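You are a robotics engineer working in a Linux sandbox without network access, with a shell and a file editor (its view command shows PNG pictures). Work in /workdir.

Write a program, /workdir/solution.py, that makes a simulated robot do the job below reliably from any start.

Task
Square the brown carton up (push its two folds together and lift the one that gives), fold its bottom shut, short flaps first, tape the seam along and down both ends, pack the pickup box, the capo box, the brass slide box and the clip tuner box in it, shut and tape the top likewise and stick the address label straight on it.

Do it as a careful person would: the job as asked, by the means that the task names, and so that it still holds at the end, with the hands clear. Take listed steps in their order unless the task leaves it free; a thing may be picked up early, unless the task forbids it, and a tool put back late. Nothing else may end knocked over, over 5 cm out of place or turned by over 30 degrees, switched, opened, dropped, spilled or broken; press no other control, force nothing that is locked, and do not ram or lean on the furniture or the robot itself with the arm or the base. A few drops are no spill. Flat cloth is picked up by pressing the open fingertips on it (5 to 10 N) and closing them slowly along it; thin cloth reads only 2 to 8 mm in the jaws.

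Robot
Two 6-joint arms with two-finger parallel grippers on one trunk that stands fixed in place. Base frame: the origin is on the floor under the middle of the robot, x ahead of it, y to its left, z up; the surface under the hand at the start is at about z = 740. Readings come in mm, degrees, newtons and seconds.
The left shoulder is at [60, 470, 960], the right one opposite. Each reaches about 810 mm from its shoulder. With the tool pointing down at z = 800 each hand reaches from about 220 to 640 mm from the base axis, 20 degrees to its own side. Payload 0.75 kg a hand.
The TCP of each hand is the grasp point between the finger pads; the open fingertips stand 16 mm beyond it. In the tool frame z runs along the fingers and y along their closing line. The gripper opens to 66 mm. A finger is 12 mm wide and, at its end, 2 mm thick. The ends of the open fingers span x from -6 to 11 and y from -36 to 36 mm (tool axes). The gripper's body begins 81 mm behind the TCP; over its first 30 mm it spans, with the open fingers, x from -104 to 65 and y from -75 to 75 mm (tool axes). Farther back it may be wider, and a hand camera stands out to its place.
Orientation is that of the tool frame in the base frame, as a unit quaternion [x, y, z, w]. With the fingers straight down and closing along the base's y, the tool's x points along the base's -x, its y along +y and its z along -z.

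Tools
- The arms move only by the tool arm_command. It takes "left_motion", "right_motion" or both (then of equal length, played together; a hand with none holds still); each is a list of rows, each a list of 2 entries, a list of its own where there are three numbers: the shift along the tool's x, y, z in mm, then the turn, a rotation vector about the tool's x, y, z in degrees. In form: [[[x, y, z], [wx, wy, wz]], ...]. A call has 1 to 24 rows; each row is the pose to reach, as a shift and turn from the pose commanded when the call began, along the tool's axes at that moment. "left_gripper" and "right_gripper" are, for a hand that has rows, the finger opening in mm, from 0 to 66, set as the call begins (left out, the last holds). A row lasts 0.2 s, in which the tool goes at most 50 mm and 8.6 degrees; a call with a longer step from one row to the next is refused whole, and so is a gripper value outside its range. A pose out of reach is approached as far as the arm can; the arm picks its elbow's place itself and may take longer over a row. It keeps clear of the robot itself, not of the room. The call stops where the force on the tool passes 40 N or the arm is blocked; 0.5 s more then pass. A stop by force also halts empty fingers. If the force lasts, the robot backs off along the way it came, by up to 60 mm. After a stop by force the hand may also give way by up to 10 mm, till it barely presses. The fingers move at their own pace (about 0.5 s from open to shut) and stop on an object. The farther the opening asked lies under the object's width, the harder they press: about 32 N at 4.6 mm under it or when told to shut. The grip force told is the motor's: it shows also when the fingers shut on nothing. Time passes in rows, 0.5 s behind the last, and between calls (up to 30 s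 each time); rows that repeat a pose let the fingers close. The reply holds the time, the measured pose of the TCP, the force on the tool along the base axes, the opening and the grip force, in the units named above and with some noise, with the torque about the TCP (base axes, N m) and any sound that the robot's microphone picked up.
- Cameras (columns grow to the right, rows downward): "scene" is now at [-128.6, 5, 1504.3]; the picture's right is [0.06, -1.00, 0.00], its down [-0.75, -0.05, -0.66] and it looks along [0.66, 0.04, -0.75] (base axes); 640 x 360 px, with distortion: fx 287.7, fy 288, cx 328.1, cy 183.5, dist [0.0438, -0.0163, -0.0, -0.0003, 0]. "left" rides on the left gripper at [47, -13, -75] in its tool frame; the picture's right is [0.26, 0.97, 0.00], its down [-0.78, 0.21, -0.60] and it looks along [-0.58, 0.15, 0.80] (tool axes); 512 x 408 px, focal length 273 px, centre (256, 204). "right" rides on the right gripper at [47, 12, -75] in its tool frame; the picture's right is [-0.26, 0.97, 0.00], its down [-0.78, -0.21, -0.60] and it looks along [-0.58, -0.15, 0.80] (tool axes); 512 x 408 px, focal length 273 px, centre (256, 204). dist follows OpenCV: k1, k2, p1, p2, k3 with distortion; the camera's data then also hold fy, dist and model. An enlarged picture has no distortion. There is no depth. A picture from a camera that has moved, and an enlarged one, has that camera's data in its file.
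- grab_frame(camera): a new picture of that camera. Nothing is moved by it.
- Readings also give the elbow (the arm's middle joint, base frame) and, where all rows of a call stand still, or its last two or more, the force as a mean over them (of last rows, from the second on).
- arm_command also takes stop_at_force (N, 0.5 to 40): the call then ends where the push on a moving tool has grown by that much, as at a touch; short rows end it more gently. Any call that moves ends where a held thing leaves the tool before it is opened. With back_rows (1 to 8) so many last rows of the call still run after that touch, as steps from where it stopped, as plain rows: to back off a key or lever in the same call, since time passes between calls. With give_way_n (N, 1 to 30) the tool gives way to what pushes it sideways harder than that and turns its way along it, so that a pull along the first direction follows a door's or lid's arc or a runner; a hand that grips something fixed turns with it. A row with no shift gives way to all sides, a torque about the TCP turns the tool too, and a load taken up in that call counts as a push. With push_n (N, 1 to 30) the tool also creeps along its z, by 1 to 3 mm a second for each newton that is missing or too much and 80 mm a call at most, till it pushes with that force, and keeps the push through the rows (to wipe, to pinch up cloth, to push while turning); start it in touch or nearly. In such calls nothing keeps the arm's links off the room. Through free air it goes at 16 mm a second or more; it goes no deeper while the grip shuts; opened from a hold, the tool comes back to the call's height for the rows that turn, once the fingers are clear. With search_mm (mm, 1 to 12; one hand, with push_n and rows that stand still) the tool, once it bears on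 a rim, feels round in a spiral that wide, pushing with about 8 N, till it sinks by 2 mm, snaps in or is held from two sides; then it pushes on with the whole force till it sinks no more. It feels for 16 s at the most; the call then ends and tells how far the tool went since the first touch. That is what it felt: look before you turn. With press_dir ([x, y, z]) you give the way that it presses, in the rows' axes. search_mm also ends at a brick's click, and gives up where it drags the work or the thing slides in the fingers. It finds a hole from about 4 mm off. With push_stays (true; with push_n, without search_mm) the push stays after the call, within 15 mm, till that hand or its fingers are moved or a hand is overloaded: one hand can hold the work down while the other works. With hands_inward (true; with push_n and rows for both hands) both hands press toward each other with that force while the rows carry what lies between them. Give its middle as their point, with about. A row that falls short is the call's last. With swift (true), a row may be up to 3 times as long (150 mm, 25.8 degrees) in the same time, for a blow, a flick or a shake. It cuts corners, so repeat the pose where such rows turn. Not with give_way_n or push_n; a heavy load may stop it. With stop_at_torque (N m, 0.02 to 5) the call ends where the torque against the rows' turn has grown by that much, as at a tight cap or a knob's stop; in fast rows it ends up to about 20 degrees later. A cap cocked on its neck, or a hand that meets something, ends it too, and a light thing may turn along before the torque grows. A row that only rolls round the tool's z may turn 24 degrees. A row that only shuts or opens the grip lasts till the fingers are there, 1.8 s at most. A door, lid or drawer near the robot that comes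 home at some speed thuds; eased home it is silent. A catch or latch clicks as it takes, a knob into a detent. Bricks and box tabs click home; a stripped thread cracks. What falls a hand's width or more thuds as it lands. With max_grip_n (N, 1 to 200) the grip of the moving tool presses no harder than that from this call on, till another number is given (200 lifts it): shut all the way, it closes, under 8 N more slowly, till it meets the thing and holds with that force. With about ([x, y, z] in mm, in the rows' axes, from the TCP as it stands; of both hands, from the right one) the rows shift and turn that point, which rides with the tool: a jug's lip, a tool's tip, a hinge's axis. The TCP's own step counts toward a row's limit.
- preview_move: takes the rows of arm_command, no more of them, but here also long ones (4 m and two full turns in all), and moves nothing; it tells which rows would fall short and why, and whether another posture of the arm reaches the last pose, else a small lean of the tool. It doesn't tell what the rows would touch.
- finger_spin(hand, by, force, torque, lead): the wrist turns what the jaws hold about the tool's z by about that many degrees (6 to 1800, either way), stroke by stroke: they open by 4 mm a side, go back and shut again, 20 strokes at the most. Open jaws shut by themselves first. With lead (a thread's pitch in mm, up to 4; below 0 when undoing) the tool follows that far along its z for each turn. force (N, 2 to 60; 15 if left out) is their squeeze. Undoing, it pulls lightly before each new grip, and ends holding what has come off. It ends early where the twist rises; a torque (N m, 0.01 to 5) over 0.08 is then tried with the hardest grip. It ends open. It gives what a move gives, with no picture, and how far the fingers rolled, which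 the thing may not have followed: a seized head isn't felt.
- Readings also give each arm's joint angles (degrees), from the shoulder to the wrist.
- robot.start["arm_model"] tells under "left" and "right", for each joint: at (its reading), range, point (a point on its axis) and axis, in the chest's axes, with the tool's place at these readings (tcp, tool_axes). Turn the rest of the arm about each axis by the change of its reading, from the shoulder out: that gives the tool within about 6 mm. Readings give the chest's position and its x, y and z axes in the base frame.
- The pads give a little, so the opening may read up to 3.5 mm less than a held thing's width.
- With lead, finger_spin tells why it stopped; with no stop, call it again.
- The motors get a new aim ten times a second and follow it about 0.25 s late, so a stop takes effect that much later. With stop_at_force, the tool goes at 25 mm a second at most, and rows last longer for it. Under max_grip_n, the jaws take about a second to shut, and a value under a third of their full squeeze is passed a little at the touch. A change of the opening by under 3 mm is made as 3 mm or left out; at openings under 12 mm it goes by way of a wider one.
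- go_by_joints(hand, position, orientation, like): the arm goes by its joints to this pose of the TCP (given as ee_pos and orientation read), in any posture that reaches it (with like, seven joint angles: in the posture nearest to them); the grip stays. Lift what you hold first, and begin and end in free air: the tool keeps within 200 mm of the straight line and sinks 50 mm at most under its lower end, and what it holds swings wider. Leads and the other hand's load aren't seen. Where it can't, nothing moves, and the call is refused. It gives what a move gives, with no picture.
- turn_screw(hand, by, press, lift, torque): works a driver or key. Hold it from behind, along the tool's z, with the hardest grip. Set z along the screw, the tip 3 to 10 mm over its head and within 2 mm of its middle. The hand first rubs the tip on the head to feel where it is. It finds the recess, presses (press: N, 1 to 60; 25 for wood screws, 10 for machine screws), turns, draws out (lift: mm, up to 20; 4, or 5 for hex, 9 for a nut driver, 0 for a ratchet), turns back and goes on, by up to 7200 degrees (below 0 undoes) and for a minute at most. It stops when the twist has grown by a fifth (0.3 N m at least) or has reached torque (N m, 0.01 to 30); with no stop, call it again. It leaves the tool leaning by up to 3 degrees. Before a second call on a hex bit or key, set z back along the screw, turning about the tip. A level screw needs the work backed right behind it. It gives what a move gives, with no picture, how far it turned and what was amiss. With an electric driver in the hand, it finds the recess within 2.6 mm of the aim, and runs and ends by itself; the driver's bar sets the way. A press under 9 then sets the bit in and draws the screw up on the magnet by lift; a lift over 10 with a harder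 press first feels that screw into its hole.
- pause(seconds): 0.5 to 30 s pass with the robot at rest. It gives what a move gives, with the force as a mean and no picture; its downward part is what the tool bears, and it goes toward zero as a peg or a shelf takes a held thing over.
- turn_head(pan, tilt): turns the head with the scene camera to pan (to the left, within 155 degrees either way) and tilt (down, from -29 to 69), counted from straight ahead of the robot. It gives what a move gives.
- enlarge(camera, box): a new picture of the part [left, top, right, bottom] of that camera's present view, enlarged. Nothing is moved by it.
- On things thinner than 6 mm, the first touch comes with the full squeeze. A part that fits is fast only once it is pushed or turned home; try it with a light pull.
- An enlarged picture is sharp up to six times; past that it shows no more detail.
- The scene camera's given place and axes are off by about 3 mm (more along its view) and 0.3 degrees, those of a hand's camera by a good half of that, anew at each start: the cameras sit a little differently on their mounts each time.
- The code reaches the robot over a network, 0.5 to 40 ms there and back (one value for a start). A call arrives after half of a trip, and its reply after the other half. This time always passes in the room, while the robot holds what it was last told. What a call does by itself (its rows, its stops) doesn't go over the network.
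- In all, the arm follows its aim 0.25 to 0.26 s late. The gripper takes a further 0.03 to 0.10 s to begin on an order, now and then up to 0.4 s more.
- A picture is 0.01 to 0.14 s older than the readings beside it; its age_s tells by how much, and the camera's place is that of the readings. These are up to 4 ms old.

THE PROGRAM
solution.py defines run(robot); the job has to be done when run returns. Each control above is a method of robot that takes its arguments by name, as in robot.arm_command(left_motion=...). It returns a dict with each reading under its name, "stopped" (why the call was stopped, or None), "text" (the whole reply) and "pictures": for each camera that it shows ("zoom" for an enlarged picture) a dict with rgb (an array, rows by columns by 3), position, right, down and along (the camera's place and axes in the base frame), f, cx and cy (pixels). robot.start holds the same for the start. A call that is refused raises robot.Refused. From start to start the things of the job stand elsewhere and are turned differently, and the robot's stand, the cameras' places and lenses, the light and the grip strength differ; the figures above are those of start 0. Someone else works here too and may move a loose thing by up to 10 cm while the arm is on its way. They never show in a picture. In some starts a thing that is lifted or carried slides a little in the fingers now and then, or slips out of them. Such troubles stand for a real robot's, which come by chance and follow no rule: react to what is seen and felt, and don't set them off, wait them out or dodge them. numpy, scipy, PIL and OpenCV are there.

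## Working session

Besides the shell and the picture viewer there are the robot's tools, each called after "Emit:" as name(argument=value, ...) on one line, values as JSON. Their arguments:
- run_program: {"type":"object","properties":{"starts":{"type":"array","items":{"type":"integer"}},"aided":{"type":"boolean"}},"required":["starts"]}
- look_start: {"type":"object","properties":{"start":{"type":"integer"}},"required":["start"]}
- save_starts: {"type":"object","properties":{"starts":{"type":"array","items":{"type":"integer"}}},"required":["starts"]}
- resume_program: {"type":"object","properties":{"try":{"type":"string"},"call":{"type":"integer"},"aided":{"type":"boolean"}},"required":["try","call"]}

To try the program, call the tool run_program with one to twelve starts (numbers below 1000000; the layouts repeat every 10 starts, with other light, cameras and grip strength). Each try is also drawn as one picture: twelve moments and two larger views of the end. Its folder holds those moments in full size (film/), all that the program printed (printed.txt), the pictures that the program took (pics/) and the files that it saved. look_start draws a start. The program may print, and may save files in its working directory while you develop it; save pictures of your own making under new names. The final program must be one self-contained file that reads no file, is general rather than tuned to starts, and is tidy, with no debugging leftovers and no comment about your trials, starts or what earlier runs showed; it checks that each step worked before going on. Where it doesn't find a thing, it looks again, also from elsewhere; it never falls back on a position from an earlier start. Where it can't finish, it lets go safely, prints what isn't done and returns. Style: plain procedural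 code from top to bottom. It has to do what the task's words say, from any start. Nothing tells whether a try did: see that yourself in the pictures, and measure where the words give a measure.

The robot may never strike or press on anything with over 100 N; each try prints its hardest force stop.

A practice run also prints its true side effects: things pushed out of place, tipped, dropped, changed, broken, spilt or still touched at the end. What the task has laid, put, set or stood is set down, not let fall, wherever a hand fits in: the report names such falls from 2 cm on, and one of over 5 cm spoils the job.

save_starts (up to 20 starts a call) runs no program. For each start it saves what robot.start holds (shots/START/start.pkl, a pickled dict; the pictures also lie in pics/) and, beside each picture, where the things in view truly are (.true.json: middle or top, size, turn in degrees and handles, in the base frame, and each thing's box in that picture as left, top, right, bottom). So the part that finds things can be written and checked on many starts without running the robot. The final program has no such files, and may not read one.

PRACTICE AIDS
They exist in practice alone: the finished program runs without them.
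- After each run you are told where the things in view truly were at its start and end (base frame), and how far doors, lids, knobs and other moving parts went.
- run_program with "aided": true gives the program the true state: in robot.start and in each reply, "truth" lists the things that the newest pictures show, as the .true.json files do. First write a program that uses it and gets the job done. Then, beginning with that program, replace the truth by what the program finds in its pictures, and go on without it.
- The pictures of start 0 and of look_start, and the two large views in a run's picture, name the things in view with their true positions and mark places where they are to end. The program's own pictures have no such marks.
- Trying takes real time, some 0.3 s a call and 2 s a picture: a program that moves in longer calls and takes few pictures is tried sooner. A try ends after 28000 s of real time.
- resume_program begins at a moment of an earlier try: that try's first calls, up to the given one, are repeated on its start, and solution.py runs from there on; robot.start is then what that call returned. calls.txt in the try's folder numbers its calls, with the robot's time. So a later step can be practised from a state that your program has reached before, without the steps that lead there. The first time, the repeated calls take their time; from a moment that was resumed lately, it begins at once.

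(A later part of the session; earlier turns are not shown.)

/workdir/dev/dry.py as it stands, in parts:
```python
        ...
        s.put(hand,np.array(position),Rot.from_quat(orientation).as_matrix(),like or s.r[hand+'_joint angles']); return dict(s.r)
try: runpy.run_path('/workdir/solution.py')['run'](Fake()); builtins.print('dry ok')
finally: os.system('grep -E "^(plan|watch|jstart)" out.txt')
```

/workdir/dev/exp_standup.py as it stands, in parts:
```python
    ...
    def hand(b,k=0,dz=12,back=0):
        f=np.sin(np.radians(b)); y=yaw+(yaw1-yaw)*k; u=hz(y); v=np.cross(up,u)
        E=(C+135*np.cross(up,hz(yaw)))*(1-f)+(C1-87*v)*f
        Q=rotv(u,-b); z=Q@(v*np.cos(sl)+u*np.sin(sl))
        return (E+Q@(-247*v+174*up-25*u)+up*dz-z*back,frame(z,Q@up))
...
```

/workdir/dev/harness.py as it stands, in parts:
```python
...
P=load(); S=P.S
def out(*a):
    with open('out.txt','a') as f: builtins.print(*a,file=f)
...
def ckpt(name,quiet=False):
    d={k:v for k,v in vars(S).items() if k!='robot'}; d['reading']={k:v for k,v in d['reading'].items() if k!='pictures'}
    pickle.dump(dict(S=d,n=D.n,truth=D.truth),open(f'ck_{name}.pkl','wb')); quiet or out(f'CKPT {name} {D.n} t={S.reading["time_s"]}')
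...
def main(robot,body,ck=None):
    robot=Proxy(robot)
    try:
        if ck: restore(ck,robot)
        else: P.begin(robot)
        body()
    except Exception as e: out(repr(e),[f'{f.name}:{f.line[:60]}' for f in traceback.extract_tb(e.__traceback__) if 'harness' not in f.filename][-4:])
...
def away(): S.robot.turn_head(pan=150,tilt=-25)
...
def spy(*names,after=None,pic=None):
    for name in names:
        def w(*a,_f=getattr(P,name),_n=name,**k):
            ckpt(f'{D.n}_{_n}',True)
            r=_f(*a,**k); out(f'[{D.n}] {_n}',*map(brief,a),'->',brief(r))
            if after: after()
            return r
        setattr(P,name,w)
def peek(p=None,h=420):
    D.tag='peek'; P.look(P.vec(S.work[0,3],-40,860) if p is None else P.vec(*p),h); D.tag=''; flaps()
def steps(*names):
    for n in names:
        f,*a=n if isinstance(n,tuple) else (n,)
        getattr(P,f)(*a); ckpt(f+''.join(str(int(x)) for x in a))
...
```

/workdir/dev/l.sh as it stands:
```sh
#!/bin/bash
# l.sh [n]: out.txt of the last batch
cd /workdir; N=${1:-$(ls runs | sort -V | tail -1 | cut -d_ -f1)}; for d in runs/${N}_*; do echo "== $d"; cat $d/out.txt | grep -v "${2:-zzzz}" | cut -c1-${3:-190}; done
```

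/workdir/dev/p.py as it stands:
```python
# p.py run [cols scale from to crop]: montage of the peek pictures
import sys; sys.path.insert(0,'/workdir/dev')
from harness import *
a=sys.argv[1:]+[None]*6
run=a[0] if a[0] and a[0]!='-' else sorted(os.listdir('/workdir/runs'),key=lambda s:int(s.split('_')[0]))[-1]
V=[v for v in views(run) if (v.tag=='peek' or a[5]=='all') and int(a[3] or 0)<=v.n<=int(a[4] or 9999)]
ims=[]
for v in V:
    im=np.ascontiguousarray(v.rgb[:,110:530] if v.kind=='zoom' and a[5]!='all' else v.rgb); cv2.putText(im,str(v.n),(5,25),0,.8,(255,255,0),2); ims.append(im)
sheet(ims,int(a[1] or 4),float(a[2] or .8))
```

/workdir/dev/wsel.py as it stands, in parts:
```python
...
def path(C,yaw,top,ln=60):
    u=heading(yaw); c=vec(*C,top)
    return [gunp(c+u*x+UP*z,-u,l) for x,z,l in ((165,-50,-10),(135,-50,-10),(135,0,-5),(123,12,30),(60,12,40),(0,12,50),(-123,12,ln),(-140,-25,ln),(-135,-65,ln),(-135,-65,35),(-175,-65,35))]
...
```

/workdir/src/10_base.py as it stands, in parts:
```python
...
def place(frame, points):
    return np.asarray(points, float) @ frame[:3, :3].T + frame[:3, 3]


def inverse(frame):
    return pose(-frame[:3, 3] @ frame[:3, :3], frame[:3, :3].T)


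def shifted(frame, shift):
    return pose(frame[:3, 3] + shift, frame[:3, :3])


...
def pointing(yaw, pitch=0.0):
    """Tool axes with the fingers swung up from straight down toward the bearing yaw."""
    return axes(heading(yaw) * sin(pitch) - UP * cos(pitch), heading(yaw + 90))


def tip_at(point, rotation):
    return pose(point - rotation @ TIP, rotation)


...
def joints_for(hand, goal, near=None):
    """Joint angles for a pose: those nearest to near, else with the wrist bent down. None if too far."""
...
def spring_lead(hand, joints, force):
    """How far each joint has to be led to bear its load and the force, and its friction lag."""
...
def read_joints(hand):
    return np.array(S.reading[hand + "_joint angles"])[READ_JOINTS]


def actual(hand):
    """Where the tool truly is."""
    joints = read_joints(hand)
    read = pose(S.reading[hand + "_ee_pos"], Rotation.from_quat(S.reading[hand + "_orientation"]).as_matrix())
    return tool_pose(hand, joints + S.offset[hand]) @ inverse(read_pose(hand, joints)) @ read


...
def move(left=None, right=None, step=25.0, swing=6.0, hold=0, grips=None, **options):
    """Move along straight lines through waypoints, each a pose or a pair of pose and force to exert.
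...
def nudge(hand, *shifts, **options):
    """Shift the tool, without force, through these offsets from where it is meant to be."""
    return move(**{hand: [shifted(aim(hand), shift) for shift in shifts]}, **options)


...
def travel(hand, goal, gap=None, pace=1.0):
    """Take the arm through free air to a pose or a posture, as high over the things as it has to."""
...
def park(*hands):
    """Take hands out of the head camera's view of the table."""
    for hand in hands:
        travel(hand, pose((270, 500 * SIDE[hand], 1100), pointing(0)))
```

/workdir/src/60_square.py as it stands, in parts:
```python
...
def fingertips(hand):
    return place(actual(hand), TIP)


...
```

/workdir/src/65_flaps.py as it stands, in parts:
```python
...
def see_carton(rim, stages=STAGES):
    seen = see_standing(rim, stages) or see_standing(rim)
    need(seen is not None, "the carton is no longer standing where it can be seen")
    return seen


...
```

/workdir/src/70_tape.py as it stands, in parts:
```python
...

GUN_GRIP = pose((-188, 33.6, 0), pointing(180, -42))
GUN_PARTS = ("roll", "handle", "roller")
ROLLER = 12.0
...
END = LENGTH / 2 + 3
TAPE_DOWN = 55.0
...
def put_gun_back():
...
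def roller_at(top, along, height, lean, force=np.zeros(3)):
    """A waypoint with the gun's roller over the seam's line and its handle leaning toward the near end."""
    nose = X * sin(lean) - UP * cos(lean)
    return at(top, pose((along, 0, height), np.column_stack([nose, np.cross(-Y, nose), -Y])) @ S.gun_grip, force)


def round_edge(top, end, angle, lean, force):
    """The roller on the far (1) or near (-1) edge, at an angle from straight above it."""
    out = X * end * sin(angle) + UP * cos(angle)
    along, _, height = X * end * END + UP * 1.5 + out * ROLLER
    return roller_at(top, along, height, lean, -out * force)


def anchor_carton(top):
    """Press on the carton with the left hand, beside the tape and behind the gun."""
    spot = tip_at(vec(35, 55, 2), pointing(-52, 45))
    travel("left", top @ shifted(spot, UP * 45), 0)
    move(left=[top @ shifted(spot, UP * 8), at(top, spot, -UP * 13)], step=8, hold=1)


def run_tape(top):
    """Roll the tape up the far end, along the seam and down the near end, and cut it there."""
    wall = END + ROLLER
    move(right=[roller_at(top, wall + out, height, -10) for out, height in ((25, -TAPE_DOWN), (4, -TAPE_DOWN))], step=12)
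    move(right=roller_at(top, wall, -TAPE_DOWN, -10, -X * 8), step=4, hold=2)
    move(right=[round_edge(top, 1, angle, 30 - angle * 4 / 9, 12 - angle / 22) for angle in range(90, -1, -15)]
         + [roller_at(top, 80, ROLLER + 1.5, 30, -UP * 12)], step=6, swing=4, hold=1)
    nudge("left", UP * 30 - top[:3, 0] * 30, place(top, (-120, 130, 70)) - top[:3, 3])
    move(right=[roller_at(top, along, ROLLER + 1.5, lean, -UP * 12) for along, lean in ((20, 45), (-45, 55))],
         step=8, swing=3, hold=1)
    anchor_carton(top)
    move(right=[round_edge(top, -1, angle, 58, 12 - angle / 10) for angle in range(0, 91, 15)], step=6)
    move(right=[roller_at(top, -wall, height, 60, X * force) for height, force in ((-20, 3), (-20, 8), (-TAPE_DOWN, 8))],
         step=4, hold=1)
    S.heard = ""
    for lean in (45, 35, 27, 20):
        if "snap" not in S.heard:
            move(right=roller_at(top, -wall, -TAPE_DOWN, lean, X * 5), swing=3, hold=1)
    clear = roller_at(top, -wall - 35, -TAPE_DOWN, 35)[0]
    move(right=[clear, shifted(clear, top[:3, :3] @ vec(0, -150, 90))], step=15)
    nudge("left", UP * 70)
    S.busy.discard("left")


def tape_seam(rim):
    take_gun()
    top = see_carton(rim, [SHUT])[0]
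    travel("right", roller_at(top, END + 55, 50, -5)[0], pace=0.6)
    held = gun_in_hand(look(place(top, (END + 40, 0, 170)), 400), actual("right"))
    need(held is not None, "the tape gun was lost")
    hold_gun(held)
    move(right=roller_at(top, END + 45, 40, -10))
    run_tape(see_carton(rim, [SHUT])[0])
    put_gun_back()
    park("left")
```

View /workdir/tmp/a.png

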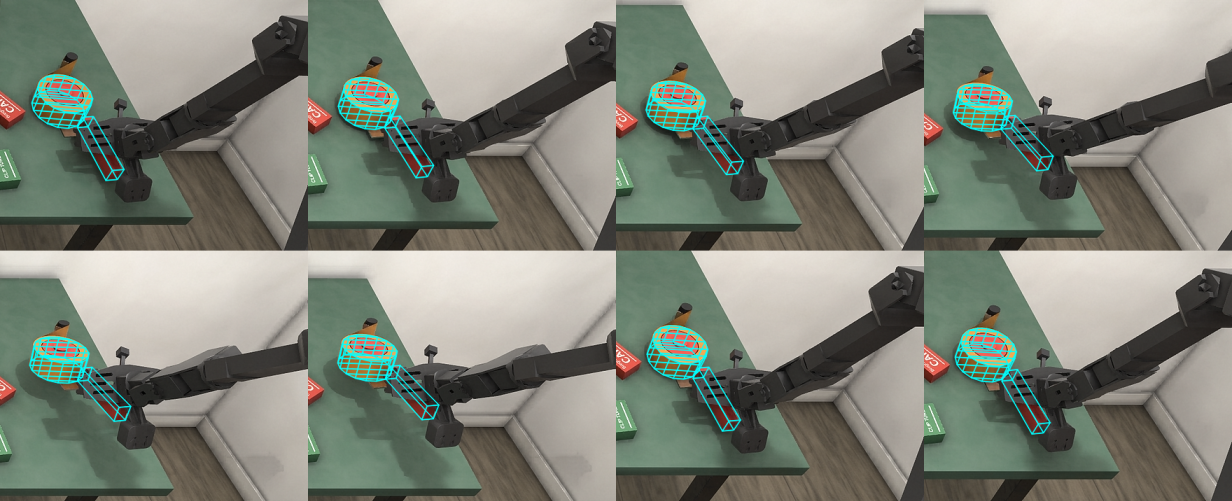

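```bash
cd /workdir && sed -i 's/GUN_GRIP = pose((-188, 33.6, 0)/GUN_GRIP = pose((-177, 33.6, 1)/' src/70_tape.py && python3 - <<'E'
import re
f='/workdir/src/70_tape.py'; s=open(f).read()
s=s.replace("    move(right=roller_at(top, END + 45, 40, -10))\n","    move(right=roller_at(top, END + 45, 20, 0))\n")
s=s.replace("travel(\"right\", roller_at(top, END + 55, 50, -5)[0], pace=0.6)","travel(\"right\", roller_at(top, END + 55, 40, 5)[0], pace=0.6)")
s=s.replace("shifted(clear, top[:3, :3] @ vec(0, -150, 90))","shifted(clear, top[:3, :3] @ vec(20, -170, 40))")
open(f,'w').write(s)
E
cat > solution.py <<'E'
import sys; sys.path.insert(0,'/workdir/dev')
from harness import *
from prog import *
def gun():
    if S.gun is None and hasattr(S,'top'):
        G=inverse(S.top)@actual('right')@inverse(S.gun_grip); out('      roller',G[:3,3],'axle',G[:3,2]*57,'lean',round(np.degrees(np.arctan2(G[0,0],-G[2,0]))))
def body():
    spy('see_standing',after=flaps); spy('hold_shut','take_gun','gun_in_hand','put_gun_back')
    rt=P.run_tape
    def w(top):
        ckpt('tape'); S.top=top; mv=P.move
        def m(*a,**k):
            r=mv(*a,**k); gun(); peek((430,-70,950),400); return r
        P.move=m; rt(top); P.move=mv
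    P.run_tape=w
    try: steps(('tape_seam',187)); peek(h=330)
    finally: away()
def run(robot): main(robot,body,'084_start100/ck_shut_flaps187.pkl')
E
```

```text
(no output)
```

Emit:
resume_program(try="084_start100", call=198, aided=true)

```text
start 100: the program ran to its end; ended at 525 s after 27 calls; force stops 0; side effects: parcel is still touched; parcel left is still touched; parcel gun is still touched; picture: runs/086_start100/film.png
truly, at the start (base frame, mm): brown carton middle [452.0, 88.0, 742.0], turned -81.0 degrees; pickup box middle [623.0, 274.0, 758.0], turned -42.0 degrees; brown carton inside top [408.0, 81.0, 828.0], turned -81.0 degrees; capo box middle [549.0, -303.0, 753.0], turned 36.0 degrees; brass slide box middle [365.0, 306.0, 757.0], turned -17.0 degrees; clip tuner box middle [388.0, -270.0, 755.0], turned 7.0 degrees; address label middle [459.0, 448.0, 815.0], turned -105.0 degrees; brown carton back bottom flap middle [385.0, -94.0, 752.0], turned to 0.0 degrees (shut 90.0, open 0.0); label feeder middle [484.0, 441.0, 777.0], turned -105.0 degrees; brown carton back wall middle [477.0, -80.0, 752.0], turned to 178.0 degrees (shut 90.0, open 0.0); brown carton front bottom flap middle [359.0, 74.0, 742.0], turned to 0.0 degrees (shut 90.0, open 0.0); brown carton left bottom flap middle [358.0, 109.0, 749.0], turned to 0.0 degrees (shut 90.0, open 0.0); brown carton left wall middle [447.0, 123.0, 749.0], turned to 2.0 degrees (shut 90.0, open 0.0); brown carton back top flap middle [570.0, -66.0, 752.0], turned to 0.0 degrees (shut 90.0, open 0.0); brown carton left top flap middle [536.0, 136.0, 749.0], turned to 0.0 degrees (shut 90.0, open 0.0); brown carton front top flap middle [545.0, 102.0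, 742.0], turned to 0.0 degrees (shut 90.0, open 0.0)
truly, at the end (base frame, mm): brown carton middle [260.0, 0.0, 872.0], turned -41.0 degrees; pickup box middle [623.0, 274.0, 758.0], turned -42.0 degrees; capo box middle [549.0, -303.0, 753.0], turned 36.0 degrees; address label middle [459.0, 448.0, 815.0], turned -105.0 degrees; red tape gun middle [344.0, 9.0, 1049.0], turned -34.0 degrees; brown carton back bottom flap middle [329.0, 104.0, 944.0], turned to 78.7 degrees (shut 90.0, open 0.0); brown carton front bottom flap middle [263.0, 21.0, 958.0], turned to 38.4 degrees (shut 90.0, open 0.0); brown carton back wall middle [366.0, 137.0, 890.0], turned to 87.9 degrees (shut 90.0, open 0.0); brown carton left bottom flap middle [247.0, 121.0, 917.0], turned to 89.5 degrees (shut 90.0, open 0.0); brown carton left wall middle [222.0, 148.0, 865.0], turned to 92.1 degrees (shut 90.0, open 0.0); brown carton back top flap middle [382.0, 136.0, 798.0], turned to 0.9 degrees (shut 90.0, open 0.0); label feeder middle [484.0, 441.0, 777.0], turned -105.0 degrees
truly, parts that move: brown carton back bottom flap turns from 90 (shut) to 0 (open) degrees: 0 at the start, 0 to 90.3 on the way, 78.7 at the end; brown carton back wall turns from 90 (shut) to 0 (open) degrees: 178 at the start, 87.9 to 178 on the way, 87.9 at the end; brown carton front bottom flap turns from 90 (shut) to 0 (open) degrees: 0 at the start, 0 to 90.3 on the way, 38.4 at the end; brown carton left bottom flap turns from 90 (shut) to 0 (open) degrees: 0 at the start, 0 to 90 on the way, 89.5 at the end; brown carton left wall turns from 90 (shut) to 0 (open) degrees: 2 at the start, 2 to 92.1 on the way, 92.1 at the end; brown carton back top flap turns from 90 (shut) to 0 (open) degrees: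 0 at the start, 0 to 0.9 on the way, 0.9 at the end; brown carton left top flap turns from 90 (shut) to 0 (open) degrees: 0 at the start, 0 to 0 on the way, -0 at the end; brown carton front top flap turns from 90 (shut) to 0 (open) degrees: 0 at the start, 0 to 0.9 on the way, 0.9 at the end
```

```bash
cd /workdir && dev/l.sh; python3 dev/p.py - 5 .7
```

```text
== runs/086_start100
[205] take_gun -> None
[206] see_standing 187 .. -> ..
   T lbf=90 fbf=90 lw=90 bbf=90 rbf=90 | [368.0, -128.0, 876.0] -40.0 90
[210] gun_in_hand .. (574,-186,1147|-123.3) -> (-179,33,-0|0.1)
[212] see_standing 187 .. -> ..
   T lbf=90 fbf=90 lw=90 bbf=90 rbf=90 | [368.0, -128.0, 876.0] -40.0 90
CKPT tape 212 t=498.1
      roller [138.1   2.  -54.2] axle [ -0.2 -57.   -0.4] lean -10
   T lbf=90 fbf=90 lw=90 bbf=90 rbf=90 rw=90 | [368.0, -128.0, 876.0] -40.0 90
      roller [115.    4.6 -49.3] axle [ -0.4 -57.   -0.3] lean -13
   T lbf=90 fbf=90 lw=90 bbf=90 rbf=90 rw=90 | [367.0, -127.0, 877.0] -40.0 90
  [217] heard : rip, rip
      roller [115.9 -20.1 -10.3] axle [ -3.7 -56.8   3.6] lean 31
   T lbf=90 fbf=90 lw=90 bbf=90 rbf=90 | [366.0, -128.0, 877.0] -40.0 90
  [220] heard : snap
      roller [ 74.  -11.9 -14.5] axle [ -1.5 -56.9   2.9] lean 28
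   T lbf=87 bbf=52 lw=90 rbf=88 fbf=52 rw=90 | [313.0, -47.0, 876.0] -50.0 90
      roller [-25.9  -4.8  -4.2] axle [ -4.4 -56.8  -0.3] lean 52
   T bbf=78 fbf=38 rbf=89 lbf=90 rw=92 lw=92 | [260.0, 0.0, 871.0] -41.0 83
Failed('there is no free way for the left hand') ['run_tape:anchor_carton(top)', 'anchor_carton:travel("left", top @ shifted(spot, UP * 45), 0)', 'travel:need(room >= min(enough, 5), f"there
```

View /workdir/tmp/a.png

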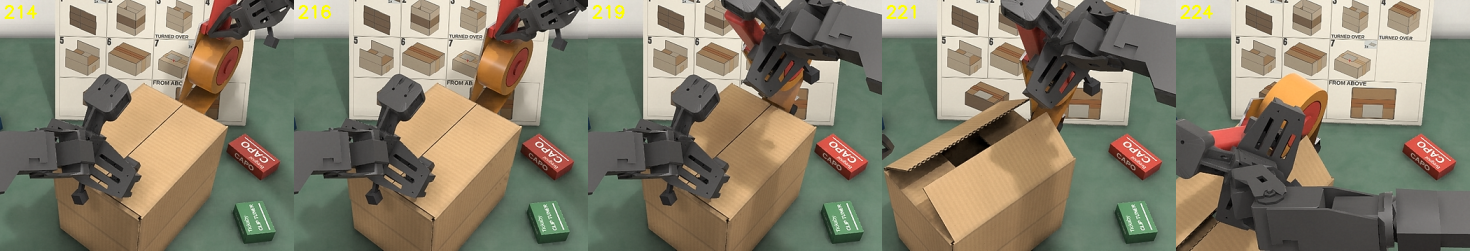

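```bash
cd /workdir && python3 - <<'E'
f='/workdir/src/70_tape.py'; s=open(f).read()
a=s.index('def round_edge'); b=s.index('def anchor_carton')
s=s[:a]+s[b:]
a=s.index('def run_tape'); b=s.index('def tape_seam')
s=s[:a]+'''def run_tape(top):
    """Roll the tape up the far end, along the seam and down the near end, and cut it there."""
    wall, over = END + ROLLER, ROLLER + 1.5

    def roll(*stations, **options):
        return move(right=[roller_at(top, *station) for station in stations], **{"step": 6, "swing": 3, **options})

    roll((wall + 25, -TAPE_DOWN, -15), (wall + 4, -TAPE_DOWN, -15), step=12)
    roll((wall, -TAPE_DOWN, -15, -X * 8), hold=2)
    roll((wall, 0, -10, -X * 8), (wall - 4, over + 2, 0, -X * 4), (END - 12, over + 4, 15), hold=1)
    roll((END - 12, over, 20, -UP * 12), (70, over, 22, -UP * 12), hold=1)
    nudge("left", UP * 30 - top[:3, 0] * 30, place(top, (-120, 130, 70)) - top[:3, 3])
    roll((20, over, 35, -UP * 12), (-50, over, 45, -UP * 12), step=8, hold=1)
    anchor_carton(top)
    roll((-END, over, 50, -UP * 12), (-wall, 0, 58, -UP * 2), (-wall - 2, -12, 62), hold=1)
    roll((-wall, -14, 62, X * 8), hold=1)
    roll((-wall, -TAPE_DOWN, 62, X * 8), step=4, hold=1)
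    S.heard = ""
    for lean in (45, 35, 27, 20):
        if "snap" not in S.heard:
            roll((-wall, -TAPE_DOWN, lean, X * 5), hold=1)
    clear = roller_at(top, -wall - 35, -TAPE_DOWN, 35)[0]
    move(right=[clear, shifted(clear, top[:3, :3] @ vec(20, -170, 40))], step=15)
    nudge("left", UP * 70)
    S.busy.discard("left")


'''+s[b:]
open(f,'w').write(s)
E
cat >> dev/harness.py <<'E'
def fest(h):
    """force that the tool exerts, from the joints' lag"""
    q=P.read_joints(h)+S.offset[h]; qs=P.joints_for(h,S.base[h]@S.sent[h],P.read_joints(h))-P.read_joints(h)
    l0=P.spring_lead(h,q,np.zeros(3))[0]; A=np.column_stack([P.spring_lead(h,q,e)[0]-l0 for e in np.eye(3)])
    return np.linalg.lstsq(A,qs-l0,rcond=None)[0]
E
sed -i "s/'lean',round(np.degrees(np.arctan2(G\[0,0\],-G\[2,0\]))))/'lean',round(np.degrees(np.arctan2(G[0,0],-G[2,0]))),'gap',gap_of('right'),'F',fest('right')@S.top[:3,:3])/" solution.py && python3 - <<'E'
f='/workdir/solution.py'; s=open(f).read()
s=s.replace("    try: steps(('tape_seam',187)); peek(h=330)","    try: w(see_carton(187,[SHUT])[0]); put_gun_back(); park('left'); ckpt('taped'); peek(h=330)").replace("084_start100/ck_shut_flaps187.pkl","086_start100/ck_tape.pkl")
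open(f,'w').write(s)
E
```

```text
(no output)
```

Emit:
resume_program(try="086_start100", call=212, aided=true)

```text
start 100: the program ran to its end; ended at 526 s after 16 calls; force stops 0; side effects: parcel left is still touched; parcel gun is still touched; picture: runs/087_start100/film.png
truly, at the start (base frame, mm): brown carton middle [452.0, 88.0, 742.0], turned -81.0 degrees; pickup box middle [623.0, 274.0, 758.0], turned -42.0 degrees; brown carton inside top [408.0, 81.0, 828.0], turned -81.0 degrees; capo box middle [549.0, -303.0, 753.0], turned 36.0 degrees; brass slide box middle [365.0, 306.0, 757.0], turned -17.0 degrees; clip tuner box middle [388.0, -270.0, 755.0], turned 7.0 degrees; address label middle [459.0, 448.0, 815.0], turned -105.0 degrees; brown carton back bottom flap middle [385.0, -94.0, 752.0], turned to 0.0 degrees (shut 90.0, open 0.0); label feeder middle [484.0, 441.0, 777.0], turned -105.0 degrees; brown carton back wall middle [477.0, -80.0, 752.0], turned to 178.0 degrees (shut 90.0, open 0.0); brown carton front bottom flap middle [359.0, 74.0, 742.0], turned to 0.0 degrees (shut 90.0, open 0.0); brown carton left bottom flap middle [358.0, 109.0, 749.0], turned to 0.0 degrees (shut 90.0, open 0.0); brown carton left wall middle [447.0, 123.0, 749.0], turned to 2.0 degrees (shut 90.0, open 0.0); brown carton back top flap middle [570.0, -66.0, 752.0], turned to 0.0 degrees (shut 90.0, open 0.0); brown carton left top flap middle [536.0, 136.0, 749.0], turned to 0.0 degrees (shut 90.0, open 0.0); brown carton front top flap middle [545.0, 102.0, 742.0], turned to 0.0 degrees (shut 90.0, open 0.0)
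truly, at the end (base frame, mm): brown carton middle [280.0, -16.0, 889.0], turned -20.0 degrees; pickup box middle [623.0, 274.0, 758.0], turned -42.0 degrees; brown carton inside top [301.0, 69.0, 932.0], turned -20.0 degrees; capo box middle [549.0, -303.0, 753.0], turned 36.0 degrees; clip tuner box middle [388.0, -270.0, 755.0], turned 7.0 degrees; address label middle [459.0, 448.0, 815.0], turned -105.0 degrees; red tape gun middle [355.0, 0.0, 1060.0], turned -28.0 degrees; brown carton back bottom flap middle [315.0, 111.0, 938.0], turned to 89.9 degrees (shut 90.0, open 0.0); brown carton back wall middle [340.0, 147.0, 888.0], turned to 90.3 degrees (shut 90.0, open 0.0); brown carton right bottom flap middle [373.0, 43.0, 951.0], turned to 89.7 degrees (shut 90.0, open 0.0); brown carton front bottom flap middle [285.0, 29.0, 939.0], turned to 89.9 degrees (shut 90.0, open 0.0); brown carton left bottom flap middle [228.0, 96.0, 919.0], turned to 89.7 degrees (shut 90.0, open 0.0); brown carton left wall middle [198.0, 107.0, 864.0], turned to 89.7 degrees (shut 90.0, open 0.0); brown carton front top flap middle [298.0, -23.0, 797.0], turned to 0.1 degrees (shut 90.0, open 0.0); label feeder middle [484.0, 441.0, 777.0], turned -105.0 degrees
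truly, parts that move: brown carton back bottom flap turns from 90 (shut) to 0 (open) degrees: 0 at the start, 0 to 90.3 on the way, 89.9 at the end; brown carton back wall turns from 90 (shut) to 0 (open) degrees: 178 at the start, 90.3 to 178 on the way, 90.3 at the end; brown carton front bottom flap turns from 90 (shut) to 0 (open) degrees: 0 at the start, 0 to 90.3 on the way, 89.9 at the end; brown carton left bottom flap turns from 90 (shut) to 0 (open) degrees: 0 at the start, 0 to 90 on the way, 89.7 at the end; brown carton left wall turns from 90 (shut) to 0 (open) degrees: 2 at the start, 2 to 89.7 on the way, 89.7 at the end; brown carton back top flap turns from 90 (shut) to 0 (open) degrees: 0 at the start, 0 to 0 on the way, 0 at the end; brown carton left top flap turns from 90 (shut) to 0 (open) degrees: 0 at the start, 0 to 0 on the way, -0 at the end; brown carton front top flap turns from 90 (shut) to 0 (open) degrees: 0 at the start, 0 to 0.1 on the way, 0.1 at the end
```

```bash
cd /workdir && dev/l.sh; python3 dev/p.py - 5 .7
```

```text
== runs/087_start100
[213] see_standing 187 .. -> ..
   T lbf=90 fbf=90 lw=90 bbf=90 rbf=90 | [368.0, -128.0, 876.0] -40.0 90
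CKPT tape 213 t=498.1
      roller [137.    2.5 -52.2] axle [ -0.2 -57.   -0.4] lean -15 gap 21.8 F [-0.5 -1.2  1.1]
   T lbf=90 fbf=90 lw=90 bbf=90 rbf=90 rw=90 | [368.0, -128.0, 876.0] -40.0 90
      roller [104.2   5.7 -48.3] axle [  0.4 -57.    0.2] lean -18 gap 23.4 F [-5.4  0.2 -0.2]
   T lbf=90 fbf=90 bbf=90 lw=90 rbf=90 rw=90 | [358.0, -119.0, 876.0] -39.0 90
  [218] heard : rip, rip
      roller [112.5   2.1  19.5] axle [ -0.  -57.   -0.4] lean 15 gap 21.8 F [-1.5 -2.4  2.6]
   T lbf=90 fbf=90 bbf=90 lw=90 rbf=90 | [358.0, -119.0, 876.0] -39.0 90
      roller [100.9 -16.9 -10.6] axle [ -2.6 -56.8   3.5] lean 23 gap 23.0 F [-7.9 -3.4  3.9]
   T lbf=90 fbf=90 bbf=90 lw=90 rbf=90 rw=90 | [357.0, -119.0, 877.0] -39.0 90
  [223] heard : rip, snap
      roller [ 62.7 -11.5 -13.1] axle [ -0.7 -56.9   3.3] lean 21 gap 21.8 F [-1.1 -1.2  0.8]
   T lbf=90 bbf=90 rbf=90 lw=90 fbf=90 rw=90 | [302.0, -70.0, 876.0] -42.0 90
      roller [-32.3  -4.6  -3.4] axle [ -3.7 -56.9   0.6] lean 44 gap 21.8 F [-5.8 -3.7 -0.6]
   T bbf=90 rbf=90 fbf=90 lbf=90 rw=90 lw=90 | [280.0, -16.0, 889.0] -20.0 90
Failed('there is no free way for the left hand') ['run_tape:anchor_carton(top)', 'anchor_carton:travel("left", top @ shifted(spot, UP * 45), 0)', 'travel:need(room >= min(enough, 5), f"there
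```

View /workdir/tmp/a.png

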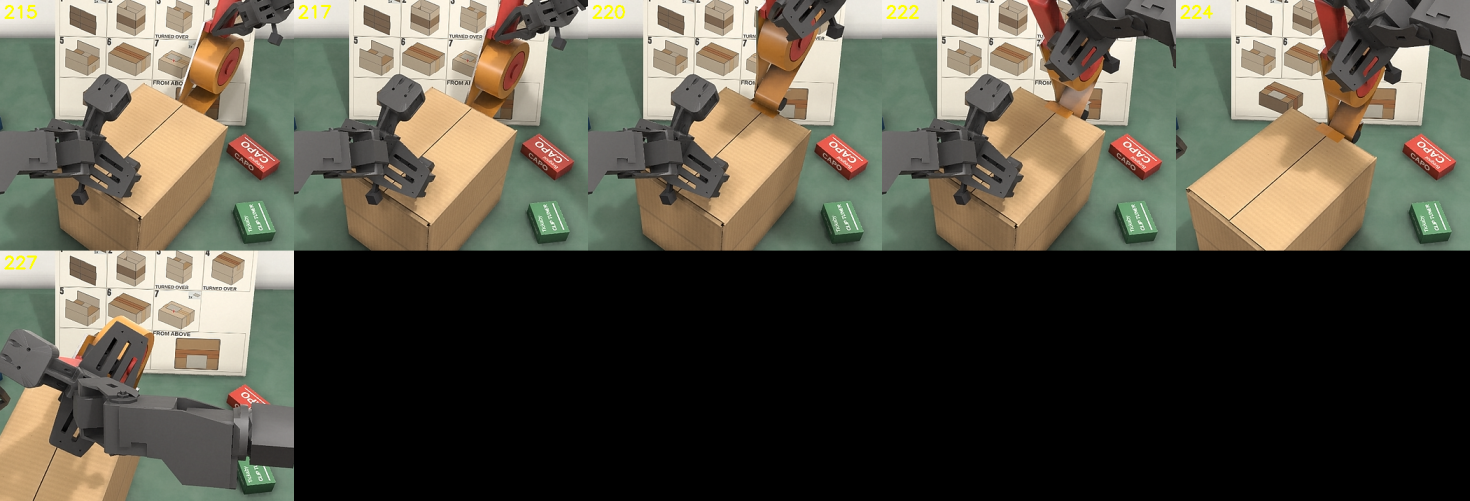

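```bash
cd /workdir && python3 - <<'E'
f='/workdir/src/70_tape.py'; s=open(f).read()
a=s.index('def run_tape'); b=s.index('def tape_seam')
s=s[:a]+'''def roll(top, *stations, brace=None, **options):
    """Take the roller through stations while the left hand, if it braces the carton, pushes so hard along the seam.

    Returns the carton's frame, which has gone along with the left hand.
    """
    before = fingertips("left")
    holding = None if brace is None else (aim("left"), top[:3, 0] * brace - UP * 14)
    move(left=holding, right=[roller_at(top, *station) for station in stations], **{"step": 6, "swing": 3, **options})
    return top if brace is None else shifted(top, (fingertips("left") - before) * (1, 1, 0))


def run_tape(top):
    """Roll the tape up the far end, along the seam and down the near end, and cut it there."""
    wall, over = END + ROLLER, ROLLER + 1.5
    roll(top, (wall + 25, -TAPE_DOWN, -15), (wall + 4, -TAPE_DOWN, -15), step=12)
    top = roll(top, (wall, -TAPE_DOWN, -15, -X * 8), brace=4, hold=2)
    top = roll(top, (wall, 0, -10, -X * 8), (wall - 4, over + 2, 0, -X * 4), (END - 16, over + 4, 15), brace=3, hold=1)
    top = roll(top, (END - 16, over, 20, -UP * 12), (70, over, 22, -UP * 12), brace=0, hold=1)
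    nudge("left", UP * 30 - top[:3, 0] * 30, place(top, (-120, 130, 70)) - top[:3, 3])
    roll(top, (20, over, 35, -UP * 12), (-50, over, 45, -UP * 12), step=8, hold=1)
    anchor_carton(top)
    top = roll(top, (-END, over, 50, -UP * 12), (-wall, 0, 58, -UP * 2), (-wall - 2, -12, 62), brace=0, hold=1)
    top = roll(top, (-wall, -14, 62, X * 8), brace=-4, hold=1)
    top = roll(top, (-wall, -TAPE_DOWN, 62, X * 8), brace=-4, step=4, hold=1)
    S.heard = ""
    for lean in (45, 35, 27, 20):
        if "snap" not in S.heard:
            roll(top, (-wall, -TAPE_DOWN, lean, X * 5), hold=1)
    clear = roller_at(top, -wall - 35, -TAPE_DOWN, 35)[0]
    move(right=[clear, shifted(clear, top[:3, :3] @ vec(20, -170, 40))], step=15)
    nudge("left", UP * 70)
    S.busy.discard("left")


'''+s[b:]
open(f,'w').write(s)
E
sed -i "s/'F',fest('right')@S.top\[:3,:3\])/'F',fest('right')@S.top[:3,:3],'L',place(inverse(S.top),fingertips('left')),fest('left')@S.top[:3,:3])/" solution.py
```

```text
(no output)
```

Emit:
resume_program(try="086_start100", call=212, aided=true)

```text
start 100: the program ran to its end; ended at 526 s after 16 calls; force stops 0; side effects: parcel gun is still touched; picture: runs/088_start100/film.png
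truly, at the start (base frame, mm): brown carton middle [452.0, 88.0, 742.0], turned -81.0 degrees; pickup box middle [623.0, 274.0, 758.0], turned -42.0 degrees; brown carton inside top [408.0, 81.0, 828.0], turned -81.0 degrees; capo box middle [549.0, -303.0, 753.0], turned 36.0 degrees; brass slide box middle [365.0, 306.0, 757.0], turned -17.0 degrees; clip tuner box middle [388.0, -270.0, 755.0], turned 7.0 degrees; address label middle [459.0, 448.0, 815.0], turned -105.0 degrees; brown carton back bottom flap middle [385.0, -94.0, 752.0], turned to 0.0 degrees (shut 90.0, open 0.0); label feeder middle [484.0, 441.0, 777.0], turned -105.0 degrees; brown carton back wall middle [477.0, -80.0, 752.0], turned to 178.0 degrees (shut 90.0, open 0.0); brown carton front bottom flap middle [359.0, 74.0, 742.0], turned to 0.0 degrees (shut 90.0, open 0.0); brown carton left bottom flap middle [358.0, 109.0, 749.0], turned to 0.0 degrees (shut 90.0, open 0.0); brown carton left wall middle [447.0, 123.0, 749.0], turned to 2.0 degrees (shut 90.0, open 0.0); brown carton back top flap middle [570.0, -66.0, 752.0], turned to 0.0 degrees (shut 90.0, open 0.0); brown carton left top flap middle [536.0, 136.0, 749.0], turned to 0.0 degrees (shut 90.0, open 0.0); brown carton front top flap middle [545.0, 102.0, 742.0], turned to 0.0 degrees (shut 90.0, open 0.0)
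truly, at the end (base frame, mm): brown carton middle [366.0, -127.0, 876.0], turned -40.0 degrees; pickup box middle [623.0, 274.0, 758.0], turned -42.0 degrees; brown carton inside top [421.0, -61.0, 921.0], turned -40.0 degrees; capo box middle [549.0, -303.0, 753.0], turned 36.0 degrees; clip tuner box middle [388.0, -270.0, 755.0], turned 7.0 degrees; address label middle [459.0, 448.0, 815.0], turned -105.0 degrees; red tape gun middle [337.0, 7.0, 1073.0], turned -41.0 degrees; brown carton left bottom flap middle [361.0, -10.0, 923.0], turned to 90.0 degrees (shut 90.0, open 0.0); brown carton left wall middle [328.0, 18.0, 876.0], turned to 89.8 degrees (shut 90.0, open 0.0); brown carton front bottom flap middle [393.0, -94.0, 927.0], turned to 90.3 degrees (shut 90.0, open 0.0); brown carton back bottom flap middle [450.0, -27.0, 927.0], turned to 90.3 degrees (shut 90.0, open 0.0); brown carton left top flap middle [328.0, 18.0, 786.0], turned to -0.0 degrees (shut 90.0, open 0.0); brown carton right bottom flap middle [482.0, -111.0, 923.0], turned to 90.0 degrees (shut 90.0, open 0.0); brown carton right wall middle [515.0, -139.0, 876.0], turned to 89.8 degrees (shut 90.0, open 0.0); brown carton front top flap middle [366.0, -127.0, 783.0], turned to 0.8 degrees (shut 90.0, open 0.0); label feeder middle [484.0, 441.0, 777.0], turned -105.0 degrees
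truly, parts that move: brown carton back bottom flap turns from 90 (shut) to 0 (open) degrees: 0 at the start, 0 to 90.3 on the way, 90.3 at the end; brown carton back wall turns from 90 (shut) to 0 (open) degrees: 178 at the start, 90.2 to 178 on the way, 90.2 at the end; brown carton front bottom flap turns from 90 (shut) to 0 (open) degrees: 0 at the start, 0 to 90.3 on the way, 90.3 at the end; brown carton left bottom flap turns from 90 (shut) to 0 (open) degrees: 0 at the start, 0 to 90 on the way, 90 at the end; brown carton left wall turns from 90 (shut) to 0 (open) degrees: 2 at the start, 2 to 89.8 on the way, 89.8 at the end; brown carton back top flap turns from 90 (shut) to 0 (open) degrees: 0 at the start, 0 to 0 on the way, 0 at the end; brown carton left top flap turns from 90 (shut) to 0 (open) degrees: 0 at the start, 0 to 0 on the way, -0 at the end; brown carton front top flap turns from 90 (shut) to 0 (open) degrees: 0 at the start, 0 to 0.8 on the way, 0.8 at the end
```

```bash
cd /workdir && dev/l.sh | sed 's/T .*|/T/'; python3 dev/p.py - 5 .7
```

```text
== runs/088_start100
[213] see_standing 187 .. -> ..
   T [368.0, -128.0, 876.0] -40.0 90
CKPT tape 213 t=498.1
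      roller [137.1   2.5 -52.6] axle [  0.1 -57.   -0.3] lean -15 gap 21.8 F [-0.4 -1.1  1.3] L [-58.8  -1.5   8.2] [ -0.4  -0.2 -16.8]
   T [368.0, -128.0, 876.0] -40.0 90
      roller [116.8   4.4 -48.7] axle [ -0.2 -57.   -0.1] lean -17 gap 23.4 F [-7.6  0.5 -1.4] L [-56.5   4.8   8.5] [  4.5  -0.4 -18.7]
   T [367.0, -127.0, 877.0] -40.0 90
  [218] heard : rip, rip, rip
      roller [109.3   8.3  20.3] axle [ -0.  -57.   -0.6] lean 15 gap 21.8 F [-1.  -2.1  1.6] L [-56.3   4.9   8.3] [  3.3  -1.1 -18.5]
   T [368.0, -128.0, 876.0] -40.0 90
  [221] heard : rip
      roller [78.8  5.5 14.1] axle [ -0.9 -57.   -0.2] lean 22 gap 21.8 F [-1.8 -3.  -9.4] L [-58.7   0.2   8.4] [  1.2  -1.  -19.2]
   T [367.0, -128.0, 876.0] -40.0 90
  [223] heard : rip
      roller [75.2  5.8 14.3] axle [ -0.7 -57.   -0.3] lean 22 gap 21.8 F [-1.1 -2.7 -9.9] L [-179.6  131.7   71.7] [-4.5  0.9  2.7]
   T [366.0, -127.0, 876.0] -40.0 90
  [225] heard : rip, rip, rip
      roller [-48.6  -0.5   6.8] axle [ -1.4 -57.   -0.2] lean 44 gap 22.4 F [-1.2 -0.6 -8.1] L [-180.6  131.5   70.9] [-2.9  0.6  1.7]
   T [366.0, -127.0, 876.0] -40.0 90
Failed('there is no free way for the left hand') ['run_tape:anchor_carton(top)', 'anchor_carton:travel("left", top @ shifted(spot, UP * 45), 0)', 'travel:need(room >= min(enough, 5), f"there
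```

View /workdir/tmp/a.png

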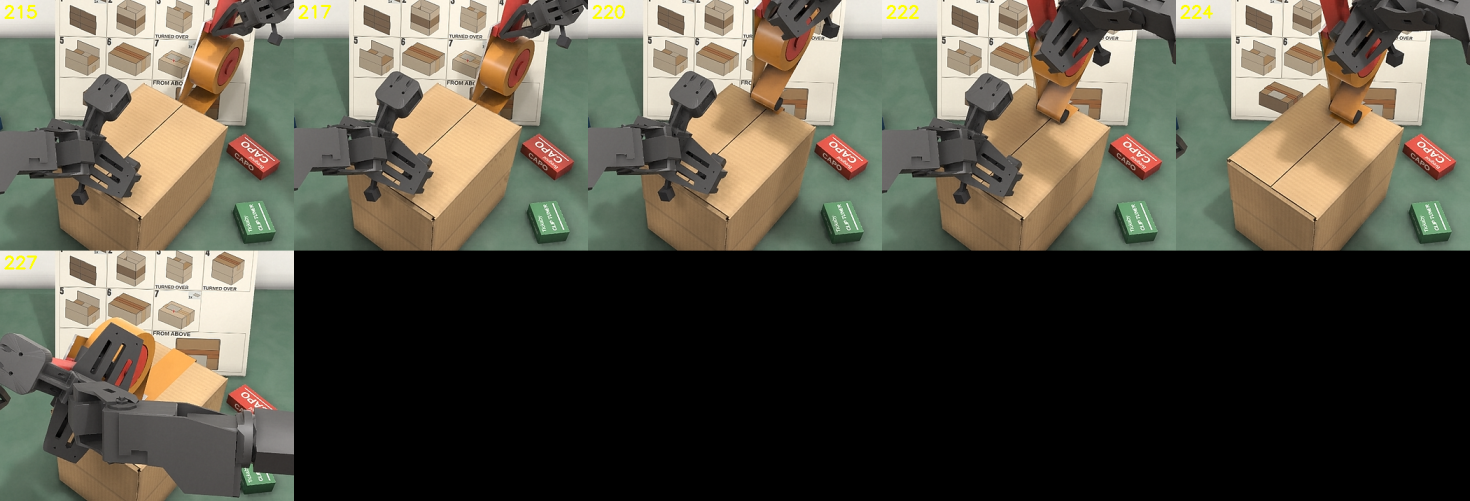

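```bash
cd /workdir && python3 - <<'E'
f='/workdir/src/70_tape.py'; s=open(f).read()
a=s.index('def anchor_carton'); b=s.index('def roll(')
s=s[:a]+'''def beside_tape(aside, height):
    """The left fingers where they press on the carton once the gun has passed."""
    return tip_at(vec(35, 55 + aside, 6 + height), pointing(-48, 48))


'''+s[b:]
s=s.replace('''    nudge("left", UP * 30 - top[:3, 0] * 30, place(top, (-120, 130, 70)) - top[:3, 3])
''','''    lifted = shifted(aim("left"), UP * 35 - top[:3, 0] * 20)
    move(left=[lifted, shifted(lifted, top[:3, 1] * 130), top @ beside_tape(110, 35)], step=20)
''').replace('''    anchor_carton(top)
''','''    move(left=[top @ beside_tape(0, 25), top @ beside_tape(0, 6), at(top, beside_tape(0, 0), -UP * 14)], step=10,
         grips={"left": 0}, hold=1)
''')
open(f,'w').write(s)
E
```

```text
(no output)
```

Emit:
resume_program(try="086_start100", call=212, aided=true)

```text
start 100: the program ran to its end; ended at 600 s after 50 calls; force stops 0; side effects: none; picture: runs/089_start100/film.png
truly, at the start (base frame, mm): brown carton middle [452.0, 88.0, 742.0], turned -81.0 degrees; pickup box middle [623.0, 274.0, 758.0], turned -42.0 degrees; brown carton inside top [408.0, 81.0, 828.0], turned -81.0 degrees; capo box middle [549.0, -303.0, 753.0], turned 36.0 degrees; brass slide box middle [365.0, 306.0, 757.0], turned -17.0 degrees; clip tuner box middle [388.0, -270.0, 755.0], turned 7.0 degrees; address label middle [459.0, 448.0, 815.0], turned -105.0 degrees; brown carton back bottom flap middle [385.0, -94.0, 752.0], turned to 0.0 degrees (shut 90.0, open 0.0); label feeder middle [484.0, 441.0, 777.0], turned -105.0 degrees; brown carton back wall middle [477.0, -80.0, 752.0], turned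 to 178.0 degrees (shut 90.0, open 0.0); brown carton front bottom flap middle [359.0, 74.0, 742.0], turned to 0.0 degrees (shut 90.0, open 0.0); brown carton left bottom flap middle [358.0, 109.0, 749.0], turned to 0.0 degrees (shut 90.0, open 0.0); brown carton left wall middle [447.0, 123.0, 749.0], turned to 2.0 degrees (shut 90.0, open 0.0); brown carton back top flap middle [570.0, -66.0, 752.0], turned to 0.0 degrees (shut 90.0, open 0.0); brown carton left top flap middle [536.0, 136.0, 749.0], turned to 0.0 degrees (shut 90.0, open 0.0); brown carton front top flap middle [545.0, 102.0, 742.0], turned to 0.0 degrees (shut 90.0, open 0.0)
truly, at the end (base frame, mm): brown carton middle [298.0, -8.0, 876.0], turned -17.0 degrees; pickup box middle [623.0, 274.0, 758.0], turned -42.0 degrees; brown carton inside top [323.0, 74.0, 921.0], turned -17.0 degrees; capo box middle [549.0, -303.0, 753.0], turned 36.0 degrees; clip tuner box middle [388.0, -270.0, 755.0], turned 7.0 degrees; brown carton back wall middle [348.0, 158.0, 876.0], turned to 89.8 degrees (shut 90.0, open 0.0); brown carton back bottom flap middle [335.0, 117.0, 927.0], turned to 89.6 degrees (shut 90.0, open 0.0); red tape gun middle [520.0, -443.0, 769.0], turned 6.0 degrees; brown carton left bottom flap middle [248.0, 98.0, 923.0], turned to 89.7 degrees (shut 90.0, open 0.0)
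truly, parts that move: brown carton back bottom flap turns from 90 (shut) to 0 (open) degrees: 0 at the start, 0 to 90.3 on the way, 89.6 at the end; brown carton back wall turns from 90 (shut) to 0 (open) degrees: 178 at the start, 89.7 to 178 on the way, 89.8 at the end; brown carton front bottom flap turns from 90 (shut) to 0 (open) degrees: 0 at the start, 0 to 90.3 on the way, 89.9 at the end; brown carton left bottom flap turns from 90 (shut) to 0 (open) degrees: 0 at the start, 0 to 90 on the way, 89.7 at the end; brown carton left wall turns from 90 (shut) to 0 (open) degrees: 2 at the start, 2 to 90.4 on the way, 90.2 at the end; brown carton back top flap turns from 90 (shut) to 0 (open) degrees: 0 at the start, 0 to 0 on the way, 0 at the end; brown carton left top flap turns from 90 (shut) to 0 (open) degrees: 0 at the start, 0 to 0 on the way, -0 at the end; brown carton front top flap turns from 90 (shut) to 0 (open) degrees: 0 at the start, 0 to 0.8 on the way, 0.6 at the end
```

```bash
cd /workdir && dev/l.sh | sed 's/T .*|/T/' | tail -n +16; python3 dev/p.py - 5 .7 225
```

```text
   T [306.0, -78.0, 876.0] -41.0 90
      roller [-33.4  -2.4  -3.7] axle [ -3.3 -56.9   0.7] lean 43 gap 21.8 F [-5.5 -3.5 -0.8] L [ 36.1 167.9  40.8] [ 1.1  0.3 -1.4]
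   T [280.0, -15.0, 888.0] -21.0 90
      roller [-34.   -2.1  -3.7] axle [ -3.4 -56.9   0.6] lean 43 gap 21.8 F [-5.3 -3.  -0.9] L [ 29.2  60.5 -18.8] [ 4.2 -1.5 -7.2]
   T [280.0, -14.0, 887.0] -20.0 90
  [230] STOP stopped in row 24 (right hand): the arm was blocked; the commanded pose is now the measured one
  [230] heard : snap
      roller [-63.    9.6   9. ] axle [ -6.3 -56.6   0.3] lean 60 gap 22.1 F [ 0.  0. -0.] L [ 29.6  67.9 -20.8] [-0.  0. -0.]
   T [299.0, -10.0, 876.0] -17.0 90
      roller [-85.7   9.7   2.8] axle [ -4.1 -56.8   1.4] lean 66 gap 22.4 F [-4.2  2.5  0.6] L [ 21.6  68.9 -38.9] [ 0.6 -1.5 -9.5]
   T [299.0, -9.0, 876.0] -17.0 90
      roller [-97.   21.8 -19.2] axle [ -2.2 -57.   -0.7] lean 67 gap 26.9 F [-2.4  0.2 -8.4] L [ 21.7  68.9 -39. ] [ 0.7 -1.6 -9.3]
   T [299.0, -9.0, 876.0] -17.0 90
      roller [-90.4  22.8 -15.9] axle [ -2.3 -56.9  -1.5] lean 49 gap 29.4 F [ -1.9   0.6 -11.1] L [ 21.7  68.9 -39.1] [ 0.3 -1.5 -8.8]
   T [299.0, -9.0, 876.0] -17.0 90
      roller [-93.4  25.4 -10.1] axle [ -1.2 -56.9  -2.9] lean 39 gap 29.8 F [ -0.4   1.2 -15.1] L [ 21.7  68.9 -39.1] [ 0.3 -1.5 -8.8]
   T [299.0, -9.0, 876.0] -17.0 90
      roller [-89.5  29.8  -4.4] axle [  0.2 -56.9  -3.7] lean 32 gap 30.1 F [ -0.2  -2.  -16.4] L [ 21.7  69.1 -39.2] [ 0.3 -1.5 -8.8]
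   T [299.0, -9.0, 876.0] -17.0 90
      roller [-87.7  34.4   1.1] axle [  0.6 -56.8  -5.2] lean 25 gap 30.4 F [ -0.7  -3.3 -19.9] L [ 21.7  69.4 -39.4] [ 0.4 -1.5 -8.6]
   T [299.0, -9.0, 876.0] -17.0 90
      roller [-154.1 -159.9  -23.2] axle [ -1.5 -57.    0.8] lean 34 gap 21.8 F [-3.6 -3.  10.7] L [ 21.4  68.6 -39.2] [ 0.3 -1.5 -8.8]
   T [299.0, -9.0, 876.0] -17.0 90
      roller [-153.2 -161.5  -23.2] axle [ -1.6 -57.    1. ] lean 34 gap 21.8 F [-3.6 -2.8 10.7] L [28.8 67.6 48. ] [-2.   1.4  5.2]
   T [298.0, -8.0, 876.0] -17.0 90
CKPT taped 260 t=597.7
   T [298.0, -8.0, 876.0] -17.0 90
```

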